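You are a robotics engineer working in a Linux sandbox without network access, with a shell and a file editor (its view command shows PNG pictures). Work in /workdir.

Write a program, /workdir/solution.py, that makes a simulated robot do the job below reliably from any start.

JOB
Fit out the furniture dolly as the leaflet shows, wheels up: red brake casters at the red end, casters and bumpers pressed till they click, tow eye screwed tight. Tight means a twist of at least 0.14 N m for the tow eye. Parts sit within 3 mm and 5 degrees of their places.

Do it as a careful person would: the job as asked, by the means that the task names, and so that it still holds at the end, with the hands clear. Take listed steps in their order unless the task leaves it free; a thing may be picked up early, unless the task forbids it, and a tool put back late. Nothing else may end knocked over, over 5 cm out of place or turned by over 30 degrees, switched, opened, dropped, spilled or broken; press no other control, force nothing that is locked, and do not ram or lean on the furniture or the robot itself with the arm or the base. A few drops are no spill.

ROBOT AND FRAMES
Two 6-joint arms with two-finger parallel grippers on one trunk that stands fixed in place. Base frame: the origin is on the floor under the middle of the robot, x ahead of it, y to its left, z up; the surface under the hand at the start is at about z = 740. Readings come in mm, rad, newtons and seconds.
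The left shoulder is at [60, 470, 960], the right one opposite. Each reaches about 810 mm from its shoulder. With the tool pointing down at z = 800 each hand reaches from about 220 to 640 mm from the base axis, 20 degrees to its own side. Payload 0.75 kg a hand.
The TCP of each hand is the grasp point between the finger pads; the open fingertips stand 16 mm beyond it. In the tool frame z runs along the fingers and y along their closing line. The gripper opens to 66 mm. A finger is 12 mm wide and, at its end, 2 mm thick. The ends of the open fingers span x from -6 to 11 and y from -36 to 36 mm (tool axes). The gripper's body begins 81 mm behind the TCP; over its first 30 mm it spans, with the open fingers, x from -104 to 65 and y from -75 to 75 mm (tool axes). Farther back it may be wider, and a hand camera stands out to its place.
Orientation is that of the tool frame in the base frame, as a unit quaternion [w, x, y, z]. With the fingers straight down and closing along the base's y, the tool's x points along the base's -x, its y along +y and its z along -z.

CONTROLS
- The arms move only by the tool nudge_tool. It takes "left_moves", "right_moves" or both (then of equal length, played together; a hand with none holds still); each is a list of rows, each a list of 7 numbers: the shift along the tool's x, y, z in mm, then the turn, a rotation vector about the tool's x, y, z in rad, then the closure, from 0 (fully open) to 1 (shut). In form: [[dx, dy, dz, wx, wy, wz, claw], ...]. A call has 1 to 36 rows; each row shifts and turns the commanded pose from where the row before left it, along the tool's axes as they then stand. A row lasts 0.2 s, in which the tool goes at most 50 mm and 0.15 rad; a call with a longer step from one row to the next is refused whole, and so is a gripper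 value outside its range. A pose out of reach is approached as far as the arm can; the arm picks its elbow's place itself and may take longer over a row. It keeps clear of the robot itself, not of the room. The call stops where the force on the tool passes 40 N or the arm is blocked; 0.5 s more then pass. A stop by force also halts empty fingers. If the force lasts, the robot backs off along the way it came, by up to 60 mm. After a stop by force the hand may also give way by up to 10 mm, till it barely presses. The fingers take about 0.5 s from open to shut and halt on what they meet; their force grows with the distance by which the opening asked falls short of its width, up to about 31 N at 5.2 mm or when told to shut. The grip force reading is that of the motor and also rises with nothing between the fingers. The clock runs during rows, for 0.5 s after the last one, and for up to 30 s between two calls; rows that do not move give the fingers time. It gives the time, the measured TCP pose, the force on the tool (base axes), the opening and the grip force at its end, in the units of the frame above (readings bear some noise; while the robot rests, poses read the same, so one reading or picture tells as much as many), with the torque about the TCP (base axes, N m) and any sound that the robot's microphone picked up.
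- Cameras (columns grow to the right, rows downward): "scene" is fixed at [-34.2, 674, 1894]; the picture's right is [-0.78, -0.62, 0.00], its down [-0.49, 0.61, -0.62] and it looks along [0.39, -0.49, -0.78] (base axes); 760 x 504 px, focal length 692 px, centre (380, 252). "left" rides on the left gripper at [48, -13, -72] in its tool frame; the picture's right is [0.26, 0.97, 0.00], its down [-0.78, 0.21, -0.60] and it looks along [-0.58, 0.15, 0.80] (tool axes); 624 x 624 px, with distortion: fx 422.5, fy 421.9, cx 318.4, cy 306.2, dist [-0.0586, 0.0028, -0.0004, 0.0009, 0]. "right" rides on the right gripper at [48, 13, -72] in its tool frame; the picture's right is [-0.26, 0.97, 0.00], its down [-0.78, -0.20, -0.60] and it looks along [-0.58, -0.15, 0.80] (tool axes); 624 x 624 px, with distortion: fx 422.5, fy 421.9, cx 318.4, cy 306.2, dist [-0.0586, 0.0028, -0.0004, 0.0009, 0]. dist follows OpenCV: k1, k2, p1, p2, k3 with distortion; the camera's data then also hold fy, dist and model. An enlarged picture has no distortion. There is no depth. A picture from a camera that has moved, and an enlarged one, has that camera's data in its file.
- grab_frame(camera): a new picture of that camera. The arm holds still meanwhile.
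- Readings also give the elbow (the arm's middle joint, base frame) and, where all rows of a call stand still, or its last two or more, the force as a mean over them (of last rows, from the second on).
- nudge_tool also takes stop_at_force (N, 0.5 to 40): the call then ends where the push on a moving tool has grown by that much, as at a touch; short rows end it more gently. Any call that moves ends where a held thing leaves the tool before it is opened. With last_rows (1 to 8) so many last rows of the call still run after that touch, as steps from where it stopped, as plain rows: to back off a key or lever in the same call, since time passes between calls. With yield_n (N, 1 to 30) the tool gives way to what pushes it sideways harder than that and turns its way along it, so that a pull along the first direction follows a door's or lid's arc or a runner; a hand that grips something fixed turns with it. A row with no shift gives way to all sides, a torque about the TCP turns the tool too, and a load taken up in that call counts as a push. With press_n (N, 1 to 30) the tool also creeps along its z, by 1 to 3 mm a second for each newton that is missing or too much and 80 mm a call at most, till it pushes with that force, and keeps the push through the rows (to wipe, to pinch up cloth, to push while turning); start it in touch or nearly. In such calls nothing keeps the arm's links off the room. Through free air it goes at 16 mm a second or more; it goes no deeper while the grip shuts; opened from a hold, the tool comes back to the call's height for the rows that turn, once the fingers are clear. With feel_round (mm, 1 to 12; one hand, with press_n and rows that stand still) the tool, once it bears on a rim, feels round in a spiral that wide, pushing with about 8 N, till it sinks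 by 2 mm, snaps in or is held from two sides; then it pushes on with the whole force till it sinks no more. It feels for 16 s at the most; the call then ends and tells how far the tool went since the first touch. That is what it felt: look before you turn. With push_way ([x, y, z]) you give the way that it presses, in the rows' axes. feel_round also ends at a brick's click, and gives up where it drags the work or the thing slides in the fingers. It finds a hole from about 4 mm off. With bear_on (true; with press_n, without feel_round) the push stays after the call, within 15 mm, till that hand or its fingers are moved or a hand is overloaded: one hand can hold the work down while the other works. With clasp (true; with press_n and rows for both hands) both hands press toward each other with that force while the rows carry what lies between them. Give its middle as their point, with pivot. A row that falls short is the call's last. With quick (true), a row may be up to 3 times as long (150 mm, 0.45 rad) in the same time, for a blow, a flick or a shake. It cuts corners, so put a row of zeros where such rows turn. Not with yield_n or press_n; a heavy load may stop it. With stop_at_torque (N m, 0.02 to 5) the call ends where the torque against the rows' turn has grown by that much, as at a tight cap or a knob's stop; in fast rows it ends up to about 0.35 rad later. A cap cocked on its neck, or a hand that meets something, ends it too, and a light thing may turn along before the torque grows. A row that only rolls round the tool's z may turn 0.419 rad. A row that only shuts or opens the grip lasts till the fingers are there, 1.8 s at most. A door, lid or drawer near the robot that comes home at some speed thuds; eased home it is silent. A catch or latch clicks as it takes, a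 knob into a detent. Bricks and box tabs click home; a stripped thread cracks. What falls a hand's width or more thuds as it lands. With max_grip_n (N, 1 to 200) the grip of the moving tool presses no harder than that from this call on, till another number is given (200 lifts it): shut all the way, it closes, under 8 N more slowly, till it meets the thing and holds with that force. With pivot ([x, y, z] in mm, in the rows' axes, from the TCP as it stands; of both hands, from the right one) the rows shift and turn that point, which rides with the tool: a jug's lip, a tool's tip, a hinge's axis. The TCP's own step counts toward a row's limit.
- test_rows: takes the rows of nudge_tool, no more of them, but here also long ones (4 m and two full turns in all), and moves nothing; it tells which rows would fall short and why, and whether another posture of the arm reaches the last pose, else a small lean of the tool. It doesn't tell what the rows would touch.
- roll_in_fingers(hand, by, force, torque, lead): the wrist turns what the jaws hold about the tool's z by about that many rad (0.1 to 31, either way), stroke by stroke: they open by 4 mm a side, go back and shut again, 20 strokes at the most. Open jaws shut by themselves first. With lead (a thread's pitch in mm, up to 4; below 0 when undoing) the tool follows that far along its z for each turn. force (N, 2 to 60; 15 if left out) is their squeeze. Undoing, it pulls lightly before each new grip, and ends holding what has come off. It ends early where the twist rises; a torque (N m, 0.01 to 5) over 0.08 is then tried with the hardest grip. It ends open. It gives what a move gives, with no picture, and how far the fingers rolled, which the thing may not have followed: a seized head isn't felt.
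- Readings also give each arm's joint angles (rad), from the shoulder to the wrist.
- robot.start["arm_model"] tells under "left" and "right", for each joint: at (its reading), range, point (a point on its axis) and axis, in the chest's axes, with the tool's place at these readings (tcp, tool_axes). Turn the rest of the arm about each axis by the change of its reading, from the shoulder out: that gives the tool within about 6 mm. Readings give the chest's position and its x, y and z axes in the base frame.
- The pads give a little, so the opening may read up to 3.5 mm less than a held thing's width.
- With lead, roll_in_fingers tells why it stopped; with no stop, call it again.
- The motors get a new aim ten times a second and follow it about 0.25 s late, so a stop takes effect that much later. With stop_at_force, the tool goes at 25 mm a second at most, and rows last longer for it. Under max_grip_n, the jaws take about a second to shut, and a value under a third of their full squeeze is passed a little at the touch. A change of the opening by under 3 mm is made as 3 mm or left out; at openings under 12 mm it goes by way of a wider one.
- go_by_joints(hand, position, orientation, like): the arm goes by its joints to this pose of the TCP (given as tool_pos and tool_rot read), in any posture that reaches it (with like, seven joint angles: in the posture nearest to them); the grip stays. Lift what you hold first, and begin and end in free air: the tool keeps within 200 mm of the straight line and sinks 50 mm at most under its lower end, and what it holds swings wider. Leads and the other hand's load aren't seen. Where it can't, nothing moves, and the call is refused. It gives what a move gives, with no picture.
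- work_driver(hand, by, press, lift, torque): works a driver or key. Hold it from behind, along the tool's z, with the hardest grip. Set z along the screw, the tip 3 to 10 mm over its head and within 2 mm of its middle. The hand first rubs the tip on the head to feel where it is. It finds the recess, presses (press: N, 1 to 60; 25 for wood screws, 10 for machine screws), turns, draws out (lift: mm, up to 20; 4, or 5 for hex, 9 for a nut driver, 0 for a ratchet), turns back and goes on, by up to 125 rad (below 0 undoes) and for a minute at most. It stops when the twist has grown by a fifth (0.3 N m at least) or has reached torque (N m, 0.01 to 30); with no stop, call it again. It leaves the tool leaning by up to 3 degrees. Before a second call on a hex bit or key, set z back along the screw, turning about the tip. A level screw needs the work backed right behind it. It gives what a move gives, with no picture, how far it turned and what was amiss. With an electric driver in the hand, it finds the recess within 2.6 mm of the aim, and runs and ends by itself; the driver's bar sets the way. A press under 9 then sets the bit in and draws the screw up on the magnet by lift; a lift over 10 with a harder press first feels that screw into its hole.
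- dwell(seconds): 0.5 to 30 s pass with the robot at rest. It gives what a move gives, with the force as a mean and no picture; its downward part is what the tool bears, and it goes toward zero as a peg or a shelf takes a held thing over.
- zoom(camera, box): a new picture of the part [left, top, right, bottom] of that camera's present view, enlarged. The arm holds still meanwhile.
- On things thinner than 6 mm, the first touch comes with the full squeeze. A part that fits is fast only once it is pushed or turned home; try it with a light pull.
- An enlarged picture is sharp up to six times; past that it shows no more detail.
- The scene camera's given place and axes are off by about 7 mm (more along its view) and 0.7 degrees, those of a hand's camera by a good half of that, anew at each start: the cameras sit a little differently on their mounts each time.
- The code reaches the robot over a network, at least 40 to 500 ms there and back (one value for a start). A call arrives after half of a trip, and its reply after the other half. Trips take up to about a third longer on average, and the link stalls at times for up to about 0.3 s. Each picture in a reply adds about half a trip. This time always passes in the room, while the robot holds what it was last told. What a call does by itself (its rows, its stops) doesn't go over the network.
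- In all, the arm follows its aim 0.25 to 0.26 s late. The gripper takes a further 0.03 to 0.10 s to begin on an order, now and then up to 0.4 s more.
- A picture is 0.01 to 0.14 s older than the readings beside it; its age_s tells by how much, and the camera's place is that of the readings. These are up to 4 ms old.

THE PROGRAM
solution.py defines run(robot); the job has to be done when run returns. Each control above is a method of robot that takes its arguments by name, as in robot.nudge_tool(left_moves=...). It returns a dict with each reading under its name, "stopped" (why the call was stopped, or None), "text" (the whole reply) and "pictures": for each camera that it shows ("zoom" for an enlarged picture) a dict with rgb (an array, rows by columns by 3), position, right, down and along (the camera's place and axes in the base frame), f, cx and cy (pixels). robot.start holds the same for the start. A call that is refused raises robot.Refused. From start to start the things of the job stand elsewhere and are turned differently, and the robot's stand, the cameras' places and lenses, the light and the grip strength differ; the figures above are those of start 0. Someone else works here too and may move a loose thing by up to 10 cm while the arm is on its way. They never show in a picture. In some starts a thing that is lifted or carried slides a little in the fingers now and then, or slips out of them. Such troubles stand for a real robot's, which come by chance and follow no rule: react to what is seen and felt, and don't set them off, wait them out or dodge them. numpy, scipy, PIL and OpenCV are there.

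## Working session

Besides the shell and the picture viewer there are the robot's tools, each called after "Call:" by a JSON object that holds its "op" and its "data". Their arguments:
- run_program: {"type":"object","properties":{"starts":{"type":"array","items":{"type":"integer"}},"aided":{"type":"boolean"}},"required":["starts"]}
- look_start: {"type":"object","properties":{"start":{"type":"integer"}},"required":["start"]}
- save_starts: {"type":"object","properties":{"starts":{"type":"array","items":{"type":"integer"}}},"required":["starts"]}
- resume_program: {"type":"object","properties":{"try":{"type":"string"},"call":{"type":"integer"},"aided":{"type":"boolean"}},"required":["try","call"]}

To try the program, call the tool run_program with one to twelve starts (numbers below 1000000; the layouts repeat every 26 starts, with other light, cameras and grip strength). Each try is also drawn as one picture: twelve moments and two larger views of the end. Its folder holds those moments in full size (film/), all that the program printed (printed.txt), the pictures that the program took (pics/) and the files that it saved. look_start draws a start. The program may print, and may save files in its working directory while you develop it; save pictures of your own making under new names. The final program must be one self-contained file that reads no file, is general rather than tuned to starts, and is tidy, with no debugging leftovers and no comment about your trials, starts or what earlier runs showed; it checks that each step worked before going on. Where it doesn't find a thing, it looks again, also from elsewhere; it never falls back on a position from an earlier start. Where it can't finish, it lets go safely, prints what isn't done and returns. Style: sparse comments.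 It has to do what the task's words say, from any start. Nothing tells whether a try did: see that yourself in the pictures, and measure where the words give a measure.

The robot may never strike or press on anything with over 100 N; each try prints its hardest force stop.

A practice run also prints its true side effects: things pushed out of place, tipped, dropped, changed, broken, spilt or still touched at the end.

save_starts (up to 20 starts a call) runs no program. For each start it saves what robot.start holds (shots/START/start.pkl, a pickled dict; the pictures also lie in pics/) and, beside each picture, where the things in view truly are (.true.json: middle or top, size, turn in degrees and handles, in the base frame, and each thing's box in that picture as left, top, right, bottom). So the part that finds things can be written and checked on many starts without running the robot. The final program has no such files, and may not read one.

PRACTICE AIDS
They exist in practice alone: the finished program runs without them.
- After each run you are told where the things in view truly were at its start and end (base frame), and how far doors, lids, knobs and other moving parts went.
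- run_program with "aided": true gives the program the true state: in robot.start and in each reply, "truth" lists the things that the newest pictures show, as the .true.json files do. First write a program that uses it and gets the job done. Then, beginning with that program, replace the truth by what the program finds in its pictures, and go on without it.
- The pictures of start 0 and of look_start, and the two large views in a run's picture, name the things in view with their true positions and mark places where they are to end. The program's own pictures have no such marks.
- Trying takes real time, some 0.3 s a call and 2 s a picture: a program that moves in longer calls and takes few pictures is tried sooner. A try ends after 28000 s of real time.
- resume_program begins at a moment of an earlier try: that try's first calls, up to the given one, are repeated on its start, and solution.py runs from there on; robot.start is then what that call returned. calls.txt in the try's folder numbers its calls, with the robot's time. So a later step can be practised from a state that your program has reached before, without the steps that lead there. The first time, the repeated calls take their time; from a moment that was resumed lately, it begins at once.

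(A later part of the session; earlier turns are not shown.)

```bash
cd /workdir && cat src/h_*.py
```

```text
# ---------------------------------------------------------------- ways to hold a part and to bring it to its place

PINCH = vec(3, 0, 11)                      # where the fingertips hold a part, in the tool's axes
GAPE = 24.0                                # how much wider than a part the fingers open for it
RELAY, HANDOVER, TOO_HARD = 3.0, 4.0, 40.0
OTHER = {"left": "right", "right": "left"}
SIDE = {"left": 1, "right": -1}


def stacked(poses):
    return np.array([pose.R for pose in poses]), np.array([pose.p for pose in poses])


def composed(outer, inner):
    """Every pose of one stack applied to every pose of another."""
    (Ra, pa), (Rb, pb) = outer, inner
    return Ra[:, None] @ Rb, pa[:, None] + pb @ np.swapaxes(Ra, 1, 2)


def spun(pose, step=20, period=360):
    return [pose.turned(turn(EZ * angle * DEG)) for angle in range(0, period, step)]


def sprinkled(solids, spacing):
    ends = np.concatenate([solid.ends for solid in solids])
    points = np.concatenate([np.linspace(a, b, 2 + int(norm(b - a) / spacing)) for a, b in ends])
    return points[np.unique(np.round(points / (0.4 * spacing)), axis=0, return_index=True)[1]]


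@functools.lru_cache(None)
def part_points(kind):
    return sprinkled(SHAPES[kind], 20)


@functools.lru_cache(None)
def hand_points(opening):
    return sprinkled(finger_shapes(opening), 16), sprinkled(carriage_shapes(opening) + PALM, 32)


class Grip:
    """The tool's pose in the axes of the part that it holds."""

    def __init__(self, tool, width, cost=0.0, mounts=0, swivels=False, gape=None):
        """`mounts` is the greatest lean of the hand, in degrees, at which this grip may fit the part."""
        self.tool, self.width, self.cost, self.mounts, self.swivels = tool, width, cost, mounts, swivels
        self.gape = gape or min(round(width + GAPE), OPENING)
        lean = math.atan2(-tool.R[2, 0], -tool.R[2, 2]) / DEG
        # The camera sees a part's tip best when it is on the lower side of a leaning hand.
        self.mount_cost = max(15 - lean, 0) / 35 + (max(abs(lean) - 30, 0) / 14) ** 2 if -tool.R[2, 2] > math.cos(mounts * DEG) else np.inf

    def slid(self, tool):
        return Grip(tool, self.width, self.cost, self.mounts, self.swivels, self.gape)

    def narrowed(self):
        return Grip(self.tool, self.width, self.cost + 1.5, self.mounts, self.swivels, round(self.width + 11))


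def pinches(centre, closing, approach, angles, width, cost=0.0, pinch=PINCH, **uses):
    grips = []
    for angle, y in itertools.product(angles, (closing, -closing)):
        z = turn(closing * angle * DEG) @ approach
        R = np.stack([np.cross(y, z), y, z], 1)
        grips.append(Grip(Pose(centre - R @ pinch, R), width, cost, **uses))
    return grips


def both_ways(*angles):
    return sorted({sign * angle for angle in angles for sign in (1, -1)})


ROUND = [turn(EZ * angle * DEG) @ EX for angle in range(0, 180, 20)]
CASTER_GRIPS = (pinches(vec(2, 0, 24), EY, -EZ, both_ways(0, 15, 28, 38, 46, 54), 25.3, mounts=62)
                + pinches(AXLE, EY, -EZ, (0, 20, 35, 50, 65), 25.3, 0.5)
                + pinches(vec(0, 0, -11), EX, EZ, both_ways(45, 60, 75), 9.0, 0.5)
                + pinches(vec(0, 0, -15), EX, EZ, both_ways(90), 9.0, 0.8)
                + [grip for angle in (-30, 0, 30) for grip in pinches(AXLE, turn(EY * angle * DEG) @ EX, turn(EY * angle * DEG) @ EZ,
                                                                      both_ways(55, 90, 110, 130), 49.0, 1.0, swivels=True)])
GRIPS = {"plain caster": CASTER_GRIPS, "brake caster": CASTER_GRIPS,
         "bushing": [grip for way in ROUND for grip in pinches(vec(0, 0, 6), way, -EZ, both_ways(0, 18, 30, 42, 52), 26.5, mounts=62)
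                     + pinches(vec(0, 0, 5), way, -EZ, both_ways(90, 135), 26.5, 1.0)],
         "bumper": (pinches(vec(0, 0, 15), EX, -EZ, both_ways(0, 15, 28, 38, 46, 54), 33.0, mounts=62)
                    + pinches(vec(0, 0, 13), EX, -EZ, both_ways(135), 33.0, 1.0)
                    + pinches(vec(0, 0, 13), EZ, EX, both_ways(0, 45, 135) + [180], 25.0, 1.0)),
         "eye": (pinches(vec(0, 0, RING), EX, -EZ, [0], 33.2, pinch=vec(1, 0, 9.5), mounts=10)
                 + pinches(vec(0, 0, RING), EX, -EZ, both_ways(18, 34, 50), 33.2, 0.5))}


class Relief:
    """The heights of all that a hand must keep clear of."""

    def __init__(self, heights):
        self.heights = heights
        # For the fingers, then for the hand's body: heights widened by a margin, and the cost of dipping into them.
        self.levels = [[(heights - 3, np.inf), (widened(heights, 3) - 3, 2.0), (widened(heights, 9) - 3, 0.5)],
                       [(widened(heights, 6) + 3, np.inf), (widened(heights, 9) + 9, 2.0), (widened(heights, 18) + 16, 0.5)]]

    def crowding(self, R, p, groups):
        cost = np.zeros(len(p))
        for points, levels in zip(groups, self.levels):
            at = (R.reshape(-1, 3) @ points.T).reshape(len(p), 3, -1).swapaxes(1, 2) + p[:, None]
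            cells = cells_of(at)
            cost += np.max([np.where((at[..., 2] < heights[cells]).any(1), price, 0) for heights, price in levels], 0)
        return cost

    def cost(self, arm, poses, grips, lift=35):
        """How awkward each grip is at each pose of a part, and a little above it."""
        R, p = composed(stacked(poses), stacked([grip.tool for grip in grips]))
        cost = np.maximum(arm.strain(R, p), arm.strain(R, p + lift * EZ) - 0.5) + [grip.cost for grip in grips]
        cost[np.outer([abs(pose.R[2, 1]) < 0.95 for pose in poses], [grip.swivels for grip in grips])] = np.inf
        gapes = np.array([grip.gape for grip in grips])
        for gape in set(gapes):
            tried = np.isfinite(cost) & (gapes == gape)
            if tried.any():
                cost[tried] += self.crowding(R[tried], p[tried], hand_points(gape))
        return cost


def clashes(grips, others):
    """The cost of two hands holding one part at once, for each pair of grips, as they come and go."""
    def reaching(held, coming):
        clouds = [grip.tool @ np.concatenate([np.concatenate(hand_points(opening)) - back * EZ for opening, back in
                                              ((round(grip.width), 0), (grip.gape, 0), (grip.gape, 25))]) for grip in coming]
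        starts, cloud = np.cumsum([0] + [len(points) for points in clouds[:-1]]), np.concatenate(clouds)
        room = []
        for grip in held:
            points = grip.tool.inv() @ cloud
            gaps = [solid.distance(points) * (1 if k < 2 else 0.45) for k, solid in enumerate(hand_shapes(grip.width))]
            room.append(np.minimum.reduceat(np.min(gaps, 0), starts))
        return np.array(room)

    room = np.minimum(reaching(grips, others), reaching(others, grips).T)
    return np.where(room > 5, np.maximum(11 - room, 0) / 3, np.inf)


@functools.lru_cache(None)
def caster_clashes(grips):
    """A caster held by its wheel swings, so it is neither given nor taken that way."""
    firm = [[k for k, grip in enumerate(some) if not grip.swivels] for some in (grips, CASTER_GRIPS)]
    cost = np.full((len(grips), len(CASTER_GRIPS)), np.inf)
    if firm[0]:
        cost[np.ix_(*firm)] = clashes([grips[k] for k in firm[0]], [CASTER_GRIPS[k] for k in firm[1]])
    return cost


MEETING_TURNS = Rotation.random(900, random_state=1).as_matrix()


class Route:
    """The cheapest way of a part to any of some poses: at once, set down to be taken anew, or from hand to hand."""

    def __init__(self, world, thing, goals, mounting=True, holding=None):
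        self.world, self.thing, self.goals, self.arms = world, thing, goals, world.body.arms
        self.relief = Relief(world.heights(thing))
        self.grips = GRIPS[thing.kind] + [holding] * bool(holding)
        extra = np.array([grip.mount_cost if mounting else 0 for grip in self.grips])
        self.direct = {hand: self.relief.cost(arm, goals, self.grips) + extra for hand, arm in self.arms.items()}
        self.to_go = {hand: self.direct[hand].min(0) for hand in HANDS}
        self.rests, self.meetings = [], []

    def widen(self, cost):
        """Take in the ways by a resting place or the other hand, unless the direct one is cheap enough."""
        if cost < RELAY or self.rests or self.meetings:
            return self
        self.rests = self.world.rests(self.thing, self.goals[0].p)
        if self.rests:
            self.resting = {hand: self.relief.cost(arm, self.rests, self.grips) for hand, arm in self.arms.items()}
        if self.thing.kind in CASTERS:
            self.meetings = [Pose((self.world.front + 95, 0, TABLE + 150), R) for R in MEETING_TURNS]
            pointing = composed(stacked(self.meetings), stacked([grip.tool for grip in self.grips]))[0][..., 1, 2]
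            self.meeting = {hand: self.relief.cost(arm, self.meetings, self.grips) + 8 * np.maximum(SIDE[hand] * pointing + 0.2, 0)
                            for hand, arm in self.arms.items()}
            self.clash = caster_clashes(tuple(CASTER_GRIPS))
            if len(self.grips) > len(CASTER_GRIPS):
                self.clash = np.pad(np.vstack([self.clash, caster_clashes((self.grips[-1],))]), ((0, 0), (0, 1)), constant_values=np.inf)
        for _ in range(3):
            self.to_go = {hand: np.min([cost.min(0) for cost in self.ways(hand).values()], 0) for hand in HANDS}
        return self

    def ways(self, hand):
        """For each kind of next step, the whole cost by the part's next pose and the grip held now."""
        ways, usual = {"goal": self.direct[hand]}, slice(len(GRIPS[self.thing.kind]))
        if self.rests:
            onward = np.min([(self.resting[taker] + self.to_go[taker])[:, usual].min(1) for taker in HANDS], 0)
            ways["rest"] = self.resting[hand] + onward[:, None] + RELAY
        if self.meetings:
            onward = self.meeting[OTHER[hand]] + self.to_go[OTHER[hand]]
            ways["hand over"] = self.meeting[hand] + HANDOVER + np.stack(
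                [(onward[:, np.isfinite(row)] + row[np.isfinite(row)]).min(1, initial=np.inf) for row in self.clash], 1)
        return ways

    def first(self):
        """The cost from where the part lies, with the hand and grip to take it by."""
        return self.widen(self.taking()[0]).taking()

    def taking(self):
        grips = self.grips + [grip.narrowed() for grip in self.grips]
        costs = np.array([self.relief.cost(self.arms[hand], [self.thing.pose], grips)[0] + np.tile(self.to_go[hand], 2) for hand in HANDS])
        for hand, tool in self.thing.failed:
            costs[HANDS.index(hand)] += [2.5 * (norm(rotvec(tool.T @ self.thing.pose.R @ grip.tool.R)) < 0.3) for grip in grips]
        hand, grip = np.unravel_index(costs.argmin(), costs.shape)
        return costs.min(), HANDS[hand], grips[grip]

    def next(self, hand):
        """The cost from the grip held now, the step to take, the part's pose at it and the other hand's grip."""
        self.widen(self.direct[hand][:, -1].min())
        step, costs = min(((step, costs[:, -1]) for step, costs in self.ways(hand).items()), key=lambda way: way[1].min())
        k, taken = costs.argmin(), None
        if step == "hand over":
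            taken = self.grips[(self.meeting[OTHER[hand]][k] + self.to_go[OTHER[hand]] + self.clash[-1]).argmin()]
        return costs[k], step, {"goal": self.goals, "rest": self.rests, "hand over": self.meetings}[step][k], taken


# ---------------------------------------------------------------- the places on the frame, and moving the frame into reach

class Seat:
    def __init__(self, kind, point, name):
        self.kind, self.point, self.name, self.thing = kind, point, name, None
        self.poses = spun(Pose(point), 180 if kind == "bumper" else 20)

    def goals(self, frame):
        return [frame @ pose for pose in self.poses]


class Hole:
    """A pose for a part in the frame or a block, which goes along with what is learnt of them."""

    def __init__(self, world, pose):
        self.body, self.block = world.body, world.block_under(pose.p)
        self.local = self.carrier.inv() @ pose

    @property
    def carrier(self):
        return flat(*self.block.pose.p[:2], self.block.pose.yaw, self.block.pose.p[2]) if self.block else self.body.frame

    @property
    def pose(self):
        return self.carrier @ self.local


def leaflet_steps():
    """The seats to fill, step by step."""
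    ends = {-1: "plain", 1: "red"}
    return [[Seat("bumper", vec(PIN_X * end, 0, BAR_TOP), f"the bumper at the {ends[end]} end") for end in ends],
            [Seat("eye", INSERT, "the tow eye")],
            [Seat("bushing", socket, f"a bushing at the {ends[np.sign(socket[0])]} end") for socket in SOCKETS],
            *[[Seat(kind, socket + FLANGE * EZ, f"a {kind} at the {ends[end]} end") for socket in SOCKETS if socket[0] * end > 0]
              for end, kind in ((-1, "plain caster"), (1, "brake caster"))]]


def reach_cost(arm, seat, frames):
    """How hard it is for an arm to fill a seat at each pose of the frame, with nothing in the way."""
    grips = [grip for grip in GRIPS[seat.kind] if np.isfinite(grip.mount_cost)]
    if seat.kind == "bumper":
        R, p = composed(frames, stacked([Pose(seat.point) @ grip.tool for grip in grips]))
        return (arm.strain(R, p + 20 * EZ) + [grip.mount_cost for grip in grips]).min(1)
    radii = np.arange(200.0, 900.0, 10)
    grips = [grip for grip in grips if abs(grip.tool.R[0, 1]) > 0.99] if seat.kind == "bushing" else grips
    poses = [flat(*(arm.shoulder[:2] + (r, 0)), yaw, TABLE + seat.point[2] + 20) for r in radii for yaw in np.arange(4) * math.pi / 2]
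    cost = arm.strain(*composed(stacked(poses), stacked([grip.tool for grip in grips]))) + [grip.mount_cost for grip in grips]
    places = frames[1] + frames[0] @ seat.point
    table = np.minimum(cost.reshape(len(radii), -1).min(1), TOO_HARD)
    return np.interp(np.linalg.norm((places - arm.shoulder)[:, :2], axis=1), radii, table)


RAIL_GRIPS = [grip for x in range(-105, 106, 35) for y in (-82.5, 82.5)
              for grip in pinches(vec(x, y, RAIL_TOP - 8), EY, -EZ, both_ways(0, 16, 32, 44), 54.0, 0.5 * (abs(x) > 80))]
FOOTPRINT = vec(170, 110)


def frame_stack(places):
    return turns(EZ, places[..., 2]), np.concatenate([places[..., :2], np.full(places.shape[:-1] + (1,), TABLE)], -1)


def room_beside(places, points):
    """How far points lie outside the frame at each of its places (x, y, yaw)."""
    R, p = frame_stack(places)
    local = (points - p[..., None, :2]) @ R[..., :2, :2]
    return (np.abs(local) - FOOTPRINT).max(-1).min(-1)


def borne(world, frames, point):
    """Whether the table is right under this point of the frame."""
    return (frames[1] + frames[0] @ point)[..., 0] > world.front + 12


class Shift:
    """A slide of the frame along a path, the parts that lie in its way and the hands' grips on its rails."""

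    def __init__(self, path, in_the_way):
        self.path, self.in_the_way, self.grips = [flat(*place) for place in path], in_the_way, {}

    def swept(self):
        return widened(heights_of([([box(*zip(-FOOTPRINT, FOOTPRINT), (0, 1), "wood")], pose) for pose in self.path]), 12) > TABLE

    def find_grips(self, world):
        scene = [(SHAPES[thing.kind], thing.pose) for thing in world.things if not thing.body and thing not in self.in_the_way]
        around = Relief(np.maximum(heights_of(scene), world.backdrop()))
        carried = Relief(heights_of(world.scene()[:1] + [(SHAPES[thing.kind], thing.pose) for thing in world.things if thing.body]))
        carried.levels[0] = [(heights - 20 * (heights < TABLE + RAIL_TOP), price) for heights, price in carried.levels[0]]
        costs = {hand: np.maximum(around.cost(arm, self.path[::3], RAIL_GRIPS).max(0), carried.cost(arm, self.path[:1], RAIL_GRIPS)[0])
                 for hand, arm in world.body.arms.items()}
        options = {hand: [k for k in np.argsort(costs[hand])[:30] if costs[hand][k] < 6] for hand in HANDS}
        if not all(options.values()):
            return np.inf
        left, right = ([RAIL_GRIPS[k] for k in options[hand]] for hand in HANDS)
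        apart = np.array([[(self.path[0].R @ (a.tool @ PINCH - b.tool @ PINCH)) for b in right] for a in left])
        total = costs["left"][options["left"], None] + costs["right"][options["right"]] + clashes(left, right) * 3
        total += np.where(apart[..., 1] > 100, np.maximum(200 - np.linalg.norm(apart, axis=2), 0) / 40, np.inf)
        a, b = np.unravel_index(total.argmin(), total.shape)
        self.grips = {"left": left[a], "right": right[b]}
        return total.min()


def shifts_for(world, seat, later):
    """Slides of the frame that bring a seat into reach, and the later ones too if may be; the best first."""
    here, arms = world.body.state[Body.SLOTS["frame"]], world.body.arms
    moves = np.array(list(itertools.product(np.arange(-225, 81, 15), np.arange(-180, 181, 15), np.arange(-42, 43, 7) * DEG)))
    places = here + moves
    frames = frame_stack(places)
    margin = 35 * np.abs(np.sin(places[:, 2]))
    steady = np.all([borne(world, (frames[0], frames[1] - margin[:, None] * EX), vec(x, 0, 0)) for x in (-100, 100)], 0)
    keep = steady & borne(world, frames, seat.point) & (places[:, 0] < max(here[0] + 1, 480))
    moves, places = moves[keep], places[keep]
    frames = frame_stack(places)

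    def need(seat):
        parts = [thing.pose.p for thing in world.loose(seat.kind)]
        price, reach = (TOO_HARD, 640) if seat.kind == "eye" else (RELAY, 740)
        detour = {hand: price * all(norm(point - arm.shoulder) > reach for point in parts) for hand, arm in arms.items()}
        cost = np.min([reach_cost(arm, seat, frames) + detour[hand] for hand, arm in arms.items()], 0)
        return np.where(borne(world, frames, seat.point), cost, np.inf)

    cost = 1.5 * need(seat) + sum(np.minimum(need(other), 9) * (0.7 if other.kind in ("bumper", "eye") else 0.35) for other in later)
    cost += np.linalg.norm(moves * (1, 1, 200), axis=1) / 120 + 4 * (np.abs(wrap(places[:, 2] - world.first_yaw)) > 28.5 * DEG)
    keep = np.argsort(cost)[:2500]
    keep = keep[cost[keep] < 2 * TOO_HARD]
    # The frame goes straight, or first toward the robot and then sideways and round.
    share = np.linspace(0, 1, 7)[:, None]
    legs = np.array([np.tile(share, 3), np.clip(np.hstack([2 * share, 2 * share - 1, 2 * share - 1]), 0, 1)])
    paths = (here + moves[keep, None, None] * legs).reshape(-1, len(share), 3)
    cost = (cost[keep, None] + (0, 0.3)).ravel()
    blocking = {}
    for thing in world.things:
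        if not thing.body and norm(thing.pose.p[:2] - here[:2]) < 520:
            points = (thing.pose @ part_points(thing.kind))[:, :2]
            points = points if thing.kind in FIXTURES else points[ConvexHull(points).vertices]
            room = room_beside(paths, points)
            blocking[thing] = room.min(1) < min(10, room[0, 0] - 1)
            cost += np.where(blocking[thing], RELAY if thing.kind in ("bushing", "bumper") else np.inf, 0)
    offered = []
    for k in np.argsort(cost):
        if np.isfinite(cost[k]) and all(norm((paths[k, -1] - place) * (1, 1, 200)) > 32 for place in offered):
            offered.append(paths[k, -1])
            yield Shift(paths[k], [thing for thing in blocking if blocking[thing][k]])
```

```bash
cd /workdir && cat src/g_*.py && cat tools/mk.sh exp/trace.py
```

```text
# ---------------------------------------------------------------- what stands on the table

FIXTURES = ("bushing block", "caster block", "tray")
PARTS = ("brake caster", "plain caster", "bumper", "bushing", "eye")
WANTED = {"bushing block": 1, "caster block": 1, "tray": 1, "brake caster": 2, "plain caster": 2, "bumper": 2, "bushing": 4, "eye": 1}
FULL_MERIT = {"frame": 12000, "bushing block": 3000, "caster block": 2000, "tray": 6000, "brake caster": 700,
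              "plain caster": 500, "bumper": 1500, "bushing": 300, "eye": 150}
FULL_SCORE = {"frame": 0.7, "caster block": 0.7, "tray": 0.7, "brake caster": 0.85, "plain caster": 0.85, "eye": 0.85}
CELL, MAP_LOW, MAP_HIGH = 3.0, vec(90, -720), vec(870, 690)
MAP = np.stack(np.meshgrid(*[np.arange(a, b, CELL) for a, b in zip(MAP_LOW, MAP_HIGH)], indexing="ij"), -1)
MAP_POINTS = np.dstack([MAP, np.full(MAP.shape[:2], TABLE)])


def cells_of(points):
    at = np.clip(np.rint((points[..., :2] - MAP_LOW) / CELL).astype(int), 0, np.subtract(MAP.shape[:2], 1))
    return at[..., 0], at[..., 1]


def heights_of(scene):
    heights = np.full(MAP.shape[:2], TABLE, np.float32)
    tops = [pose @ solid.corners for solids, pose in scene for solid in solids]
    for corners in sorted(tops, key=lambda corners: corners[:, 2].max()):
        outline = cv2.convexHull(np.stack(cells_of(corners)[::-1], 1).astype(np.int32))
        cv2.fillConvexPoly(heights, outline, float(max(corners[:, 2].max(), TABLE)))
    return heights


def widened(heights, radius):
    size = 2 * round(radius / CELL) + 1
    return cv2.dilate(heights, cv2.getStructuringElement(cv2.MORPH_ELLIPSE, (size, size)))


def room_from(blocked):
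    return ndimage.distance_transform_edt(~blocked) * CELL


def quality(kind, fit):
    return fit.score / FULL_SCORE.get(kind, 1) * min(fit.merit / FULL_MERIT[kind], 1)


class Thing:
    """A block or a part. One that sits on the frame keeps its pose in the frame's axes."""

    def __init__(self, kind, pose):
        self.kind, self.fitted, self.failed = kind, False, []
        self.place(pose)

    def place(self, pose, body=None):
        self.local, self.body = pose, body

    @property
    def pose(self):
        return self.body.frame @ self.local if self.body else self.local

    @property
    def middle(self):
        corners = LOOKS[self.kind].corners
        return self.pose @ ((corners.min(0) + corners.max(0)) / 2)


class World:
    def __init__(self, body):
        self.body, self.things, self.first_yaw = body, [], body.frame.yaw
        self.front, self.left, self.refuted = 240.0, 520.0, []
        self.clear = np.zeros(MAP.shape[:2], bool)
        self.beyond, self.leeway = np.zeros(MAP.shape[:2]), np.inf

    def of(self, *kinds):
        return [thing for thing in self.things if thing.kind in kinds]

    def loose(self, *kinds):
        return [thing for thing in self.of(*kinds) if not thing.fitted]

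    def missing(self, kinds=PARTS):
        return [kind for kind in kinds if len(self.of(kind)) < WANTED[kind]]

    def scene(self, without=None, near=None):
        things = [thing for thing in self.things if thing is not without
                  and (near is None or norm((thing.middle - near)[:2]) < 190)]
        return [(SHAPES["frame"], self.body.frame)] + [(SHAPES[thing.kind], thing.pose) for thing in things]

    def inside(self, points):
        right = min([thing.pose.p[1] - 230 for thing in self.of("caster block")], default=-560)
        x, y = points[..., 0], points[..., 1]
        return (x > self.front - 15) & (x < 790) & (y > right) & (y < self.left + 15) & (self.beyond[cells_of(points)] < self.leeway)

    def holes(self, kind, without=None):
        """The free holes in which this kind of part can stand."""
        holes = []
        if kind in (*CASTERS, "eye"):
            holes += [block.pose @ hole for block in self.of("caster block") for hole in CASTER_HOLES]
        if kind == "bushing":
            holes += [self.body.frame @ socket for socket in SOCKETS]
            holes += [block.pose @ hole for block in self.of("bushing block") for hole in BUSHING_HOLES]
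        if kind == "eye":
            holes += [self.body.frame @ INSERT] + [block.pose @ EYE_HOLE for block in self.of("bushing block")]
        taken = [thing.pose.p for thing in self.things if thing is not without and thing.kind not in FIXTURES]
        return [hole for hole in holes if all(norm(hole - point) > 20 for point in taken)]

    def in_hole(self, thing, pose):
        return tilt_of(pose.R) < 20 * DEG and any(norm(pose.p - hole) < 7 for hole in self.holes(thing.kind, thing))

    def block_under(self, point):
        for block in self.of(*FIXTURES[:2]):
            if np.all(np.abs(block.pose.inv() @ point - EZ * BLOCK_TOP) < (50, 68, 6)):
                return block

    def settle(self, thing, pose):
        """Note where a loose thing is. On the frame it goes along with it, and a block takes along what stands in it."""
        for part in self.loose(*PARTS) if thing.kind in FIXTURES else ():
            if self.block_under(part.pose.p) is thing:
                part.place(pose @ thing.pose.inv() @ part.pose)
        local = self.body.frame.inv() @ pose
        carried = abs(local.p[0]) < 165 and abs(local.p[1]) < 112 and (local @ LOOKS[thing.kind].corners)[:, 2].min() > 6
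        thing.place(*((local, self.body) if carried else (pose,)))

    def level(self):
        """A function for the height of what a part could rest on at a point."""
        heights = heights_of(self.scene()[:1] + [(SHAPES[block.kind], block.pose) for block in self.of(*FIXTURES)])
        return lambda point: heights[cells_of(point)]

    def candidates(self, pictures, kinds):
        """Fits of the missing things of these kinds, each with the evidence that it came from."""
        found, level = [], self.level()
        for picture in pictures if self.missing(kinds) else ():
            evidence = Evidence(picture, self.scene(), even="tray" not in kinds)
            for kind in self.missing(kinds):
                count, holes = WANTED[kind] - len(self.of(kind)) + 3, self.holes(kind)
                fits = evidence.search(kind, self.inside, count, holes, level if kind in PARTS else lambda point: TABLE)
                for fit in fits:
                    if norm(fit.pose.p - picture.pose.p) > 400 and any(kind == k and norm(fit.pose.p - p) < 20 for k, p in self.refuted):
                        continue
                    upright = tilt_of(fit.pose.R) < 20 * DEG
                    odds = 1.0 if upright != (kind in CASTERS) else 0.6 if kind == "eye" else 0.85
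                    odds = 1.15 if upright and any(norm(fit.pose.p - hole) < 7 for hole in holes) else odds
                    found.append((odds, kind, fit, evidence))
        return found

    def take_in(self, found, bar):
        """Accept candidates, the surest first; what one explains no longer counts for another."""
        while found:
            found.sort(key=lambda find: find[0] * quality(find[1], find[2]))
            odds, kind, fit, evidence = found[-1]
            if odds * quality(kind, fit) < bar:
                break
            found.pop()
            thing, rivals = Thing(kind, fit.pose), self.of(*FIXTURES if kind in FIXTURES else PARTS)
            if self.missing([kind]) and all(norm(thing.middle - other.middle) > (70 if kind in FIXTURES else 20) for other in rivals):
                self.settle(thing, fit.pose)
                self.things.append(thing)
                for seen in {find[3] for find in found}:
                    seen.explain(kind, fit.pose)
                for _, other, rival, seen in found:
                    if norm(rival.pose.p - fit.pose.p) < 150:
                        rival.merit = min(rival.merit, seen.match(other, rival.pose, 1.5)[0])

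    def map_table(self, pictures):
        """Find the table's front and left edges, where it is seen to be bare, and where the job's area ends."""
        taken = heights_of(self.scene()) > TABLE
        xs, ys = MAP[taken].T
        fronts, lefts, unshaded, clear = [], [], room_from(taken) > 20, np.zeros_like(taken)
        for picture in pictures:
            evidence = Evidence(picture, self.scene())
            pixels = picture.project(MAP_POINTS)
            seen = picture.shows(pixels) & ((picture.pose.inv() @ MAP_POINTS)[..., 2] > 50)
            seen &= sample(evidence.bare.astype(np.float32), pixels / evidence.STEP) > 0.99
            clear |= seen & (sample(evidence.unexplained.astype(np.float32), pixels / evidence.STEP) < 2.5)
            tone = np.where((seen & unshaded)[..., None], tones(picture.colours(pixels)) * (1, 2.5, 2.5), np.nan)
            rows, columns = MAP[:, 0, 0], MAP[0, :, 1]
            fronts += first_edge(tone[rows < xs.min() + 15][::-1][:, np.abs(columns) < 420], rows[rows < xs.min() + 15][::-1])
            lefts += first_edge(tone[(rows > xs.min()) & (rows < 760)][:, columns > ys.max() - 15].swapaxes(0, 1),
                                columns[columns > ys.max() - 15])
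            picture.blurs.clear()
        self.front = sorted(fronts)[len(fronts) // 2] if fronts else xs.min() - 10
        self.left = sorted(lefts)[(len(lefts) - 1) // 2] if lefts else ys.max() + 10
        # Behind and to the right of the job's things stand the leaflet and other work.
        outline = np.concatenate([MAP[taken], [(MAP_LOW[0], ys.min() - 30), (MAP_LOW[0], MAP_HIGH[1]), (xs.max() - 30, MAP_HIGH[1])]])
        area = np.zeros(MAP.shape[:2], np.uint8)
        cv2.fillConvexPoly(area, cv2.convexHull(np.stack(cells_of(outline)[::-1], 1).astype(np.int32)), 1)
        self.beyond = room_from(area > 0)
        self.clear = (ndimage.binary_closing(clear, iterations=2) | ndimage.binary_dilation(taken, iterations=5))
        self.clear &= (MAP[..., 0] > self.front) & (MAP[..., 1] < self.left) & (self.beyond < 10)

    def backdrop(self):
        return (TABLE + np.clip(2.2 * (self.beyond - 18), 0, 190)).astype(np.float32)

    def heights(self, without=None):
        return np.maximum(heights_of(self.scene(without)), self.backdrop())

    def on_table(self, thing, stances=None, avoid=False, count=16, arms=None):
        """Poses of a part at bare places on the table, spread out, those that the arms reach best first."""
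        if stances is None:
            stances = [LOOKS[thing.kind].stances[(1 if thing.pose.R[2, 1] < 0 else 2) if thing.kind in CASTERS else 0]]
        turned = []
        for stance in stances:
            corners = stance @ LOOKS[thing.kind].corners
            period = LOOKS[thing.kind].period / DEG if abs(stance.R[2, 2]) > 0.99 else 360
            turned += [flat(0, 0, yaw * DEG, 0) @ stance.moved(-(corners.min(0) + corners.max(0)) / 2 * (1, 1, 0)) for yaw in np.arange(0, period, 30)]
        outlines = np.array([pose @ part_points(thing.kind) for pose in turned])
        room = room_from(~self.clear | (heights_of(self.scene(thing)) > TABLE) | avoid)
        points = MAP_POINTS[::3, ::3][room[::3, ::3] > 30]
        far = np.max([np.linalg.norm(points - arm.shoulder, axis=1) for arm in arms or self.body.arms.values()], 0)
        spots, poses = [], []
        for point in points[np.argsort(np.maximum(far, 480) - 2 * np.minimum(room[cells_of(points)], 65))]:
            if len(spots) < count and all(norm(point - spot) > 30 + 4 * len(spots) for spot in spots):
                fitting = np.flatnonzero(room[cells_of(outlines + point)].min(1) > 16)
                spots += [point] * bool(len(fitting))
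                poses += [turned[k].moved(point) for k in fitting]
        return poses

    def rests(self, thing, goal):
        """Poses in which a part may be set down on its way."""
        holes = [hole for hole in self.holes(thing.kind, thing) if min(norm(hole - goal), norm(hole - self.body.frame @ INSERT)) > 20]
        poses = [pose for hole in holes for pose in spun(Pose(hole), 30, {"bushing": 1, "eye": 180}.get(thing.kind, 360))]
        if thing.kind in CASTERS:
            others = [other.pose @ AXLE for other in self.loose(*CASTERS) if other is not thing]
            poses = [pose for pose in poses if all(norm(pose @ AXLE - axle) > 60 for axle in others)]
            return poses + (self.on_table(thing, count=8) if tilt_of(thing.pose.R) > 60 * DEG else [])
        if thing.kind == "eye":
            return poses
        poses += self.on_table(thing)
        if thing.kind == "bumper" and tilt_of(thing.pose.R) > 120 * DEG:
            poses += self.on_table(thing, LOOKS["bumper"].stances[3:], count=5)
        return poses


def first_edge(tone, places):
    """The first place at which the tone changes along the whole of a line, as a list of one or none."""
    change = tone[3:] - tone[:-3]
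    strength = [norm(np.median(line[np.isfinite(line[:, 0])], 0)) if np.isfinite(line[:, 0]).sum() > 0.4 * len(line) else -1 for line in change]
    for k in range(2, len(strength) - 1):
        if strength[k] > 0.05 and strength[k] >= strength[k + 1] and 0 <= strength[k - 2] < strength[k]:
            return [(places[k] + places[k + 3]) / 2]
    return []
#!/bin/bash
# mk.sh [python line...] : dev build
cd /workdir; cat src/[a-x]_*.py exp/trace.py > solution.py; for l in "$@"; do echo "$l" >> solution.py; done; python3 -m py_compile solution.py; python3 -m pyflakes solution.py 2>/dev/null | head


# ================================================================ development only
import pickle, time as _time, os, traceback, json
np.set_printoptions(precision=1, suppress=True, linewidth=220)
cv2.setNumThreads(1)
class Spy:
    def __init__(s, robot):
        s.robot, s.start, s.Refused, s.n, s.t, s.truth = robot, robot.start, robot.Refused, 0, 0, {}
        s.note('start', {}, robot.start)
    def note(s, name, kw, r):
        d = {k: v for k, v in r.items() if k not in ('pictures', 'text')}
        d['pics'] = {k: {a: b for a, b in v.items() if a != 'rgb'} for k, v in r.get('pictures', {}).items()}
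        with open('log.pkl', 'ab') as f: pickle.dump((name, kw, d), f)
        s.t = r.get('t', s.t)
        if r.get('heard'): LOG('  HEARD', r['heard'])
        if r.get('stopped'): LOG('  STOPPED', r['stopped'][:90])
        if 'truth' in r and r.get('pictures'): s.truth = r['truth']
    def __getattr__(s, name):
        def f(**kw):
            r = getattr(s.robot, name)(**kw); s.n += 1; s.note(name, kw, r)
            return r
        return f
SPY = None; DEPTH = [0]
def LOG(*a):
    with open('trace.txt', 'a') as f: print('%4d %4.0f' % ((SPY.n, SPY.t) if SPY else (0, 0)), ' ' * DEPTH[0], *a, file=f)
def brief(x):
    if isinstance(x, Pose): return '(%.0f,%.0f,%.0f|%.0f/%.0f)' % (*x.p[:2], x.p[2] - TABLE, x.yaw / DEG, tilt_of(x.R) / DEG)
    if isinstance(x, Hole): return brief(x.pose)
    if isinstance(x, Thing): return x.kind + brief(x.pose)
    if isinstance(x, Arm): return x.name[0].upper()
    if isinstance(x, Seat): return 'seat%s' % x.point[:2].astype(int).tolist()
    if isinstance(x, Grip): return 'grip%.0f' % (math.atan2(-x.tool.R[2, 0], -x.tool.R[2, 2]) / DEG)
    if isinstance(x, Shift): return brief(x.path[0]) + '->' + brief(x.path[-1]) + str([brief(g.tool) for g in x.grips.values()])
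    if isinstance(x, (float, np.floating)): return '%.1f' % x
    if isinstance(x, (str, int, bool, np.bool_, np.ndarray)) or x is None: return str(x)
    if isinstance(x, tuple): return '(' + ' '.join(map(brief, x)) + ')'
    return ''
def traced(cls, name, before=True):
    f = getattr(cls, name)
    def g(*a, **k):
        text = name + ' ' + ' '.join(filter(None, map(brief, a[1:])))
        if before: LOG(text)
        DEPTH[0] += 1
        try: r = f(*a, **k)
        except (Trouble, Slid) as e:
            DEPTH[0] -= 1
            if not getattr(e, 'told', 0): LOG('!!', type(e).__name__, name, str(e)[:80]); e.told = 1
            raise
        DEPTH[0] -= 1
        if r is not None or not before: LOG(name if before else text, '=', brief(r))
        return r
    setattr(cls, name, g)
for _n in 'take set_down stand_in approach screw_on enter press_home drop_in screw_in tighten hand_over slide_frame push_down lay_down survey scene_views shift_frame empty_hands'.split(): traced(Job, _n)
for _n in 'cheapest sits find_frame see_eye_in wind'.split(): traced(Job, _n, False)
for _n in ('first', 'next'): traced(Route, _n, False)
_NAME = {id(v): k for k, v in SHAPES.items()}
_TRUE = {'frame': ('dolly frame', (0, 0, 20)), 'bushing': ('caster bushing', (0, 0, -9)), 'bumper': ('end bumper', (0, 0, 13)), 'eye': ('tow eye', (0, 0, 14.5)),
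         'plain caster': ('plain caster', (2.5, 0, 10)), 'brake caster': ('brake caster', (12, 0, 10)), 'tray': ('scrap tray', (0, 0, 14)),
         'bushing block': ('bushing block', (0, 0, 17)), 'caster block': ('caster block', (0, 0, 17))}
def true_miss(kind, pose):
    T = [t for t in SPY.truth if t['name'] == _TRUE[kind][0]]; c = pose @ _TRUE[kind][1]
    if not T: return ''
    t = min(T, key=lambda t: norm(c - t['centre']))
    return 'true%s/%s' % (np.round(t['centre'] - c).astype(int).tolist(), t.get('tilt', 0))
_locate = locate; FITS = []
def locate(picture, solids, guesses, *a, **k):
    fit = _locate(picture, solids, guesses, *a, **k); kind = _NAME.get(id(solids))
    if kind: mark(picture, kind, fit, guesses[0])
    return fit
def mark(picture, kind, fit, guess):
        g = gap(fit.pose, guess); solids = SHAPES[kind]
        LOG('.', kind, '%.2f/%d' % (fit.score, fit.count), 'moved', g[:3], '%.0fdeg' % (norm(g[3:]) / DEG), true_miss(kind, fit.pose))
        picture.__dict__.setdefault('marks', []).append(np.rint(Edges(picture, solids, fit.pose, (), 6.0).pixels).astype(int))
        img = np.clip(picture.rgb, 0, 255).astype(np.uint8)
        for m, marks in enumerate(picture.marks):
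            for x, y in marks: img[max(y, 0):y + 2, max(x, 0):x + 2] = ((0, 255, 0), (0, 200, 255), (255, 0, 255))[m % 3]
        cv2.imwrite('v%04d.jpg' % picture.__dict__.setdefault('number', SPY.n), img[..., ::-1], [cv2.IMWRITE_JPEG_QUALITY, 80])
_find_eye = find_eye
def find_eye(picture, guesses, play, others, cov=None):
    fit = _find_eye(picture, guesses, play, others, cov)
    if picture.camera != 'scene' and fit.score > .5 or len(guesses) in (1, 9, 69): mark(picture, 'eye', fit, guesses[len(guesses) // 2])
    return fit
_lower = Job.lower
def lower(self, arm, goal, height, force=0.0):
    h = _lower(self, arm, goal, height, force); g = gap(self.held_pose(arm), goal)
    LOG('lower to %.1f f%.0f:' % (height, force), g[:3], '%.1fdeg' % (norm(g[3:5]) / DEG), 'F', arm.force, 'open', arm.opening); return h
Job.lower = lower
_trim = Body.trim
def trim(self, arm, pose, point=(0, 0, 12), **k):
    n = SPY.n; m0 = pose @ point - arm.tool @ point; r = _trim(self, arm, pose, point, **k)
    LOG('trim', SPY.n - n, m0, '->', pose @ point - arm.tool @ point); return r
Body.trim = trim
_grip = Body.grip
def grip(self, opening, *arms):
    _grip(self, opening, *arms)
    if not opening: LOG('grip', [a.opening for a in arms])
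Body.grip = grip
_survey = Job.survey
def survey(self):
    _survey(self); w = self.world
    LOG('frame', brief(self.body.frame), 'edges', w.front, w.left, 'missing', w.missing(WANTED), 'cpu %.0f' % _time.process_time())
    for t in w.things: LOG('  ', brief(t))
    for a in self.arms.values(): LOG(a.name, a.errors[:6] / DEG, a.errors[6:12], a.errors[12:] / DEG)
Job.survey = survey
class _P(pickle.Pickler):
    def persistent_id(s, o):
        if isinstance(o, Spy): return 'robot'
        if isinstance(o, type) and globals().get(o.__name__) is o and o.__module__.startswith(('<', '__main__', 'solution')): return o.__name__
def load_state(name, robot):
    u = type('U', (pickle.Unpickler,), {'persistent_load': lambda s, k: robot if k == 'robot' else globals()[k]})
    return u(open(name, 'rb')).load()
_fill = Job.fill_one
def fill_one(self, step):
    LOG('=== fill', step[0].kind, 'cpu %.0f' % _time.process_time())
    with open('state%04d.pkl' % SPY.n, 'wb') as f: _P(f).dump(self)
    if step[0].kind == STOP_AT: raise SystemExit
    _fill(self, step)
Job.fill_one = fill_one
_run, _Job, STOP_AT, RESUME = run, Job, None, None
def run(robot):
    global SPY, Job
    SPY = Spy(robot)
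    if RESUME:
        job = load_state(RESUME, SPY); SPY.n = int(RESUME[-8:-4])
        for h, arm in job.arms.items(): arm.errors = job.body.state[Body.SLOTS[h]]
        job.survey = lambda: None; Job = lambda robot: job
        _P.persistent_id = (lambda f: lambda s, o: '_Job' if o is _Job else 'none' if o is job.survey else f(s, o))(_P.persistent_id)
    try: _run(SPY)
    except SystemExit: pass
    except Exception: LOG(traceback.format_exc()); raise
    LOG('END cpu %.0f' % _time.process_time())
none = None
```

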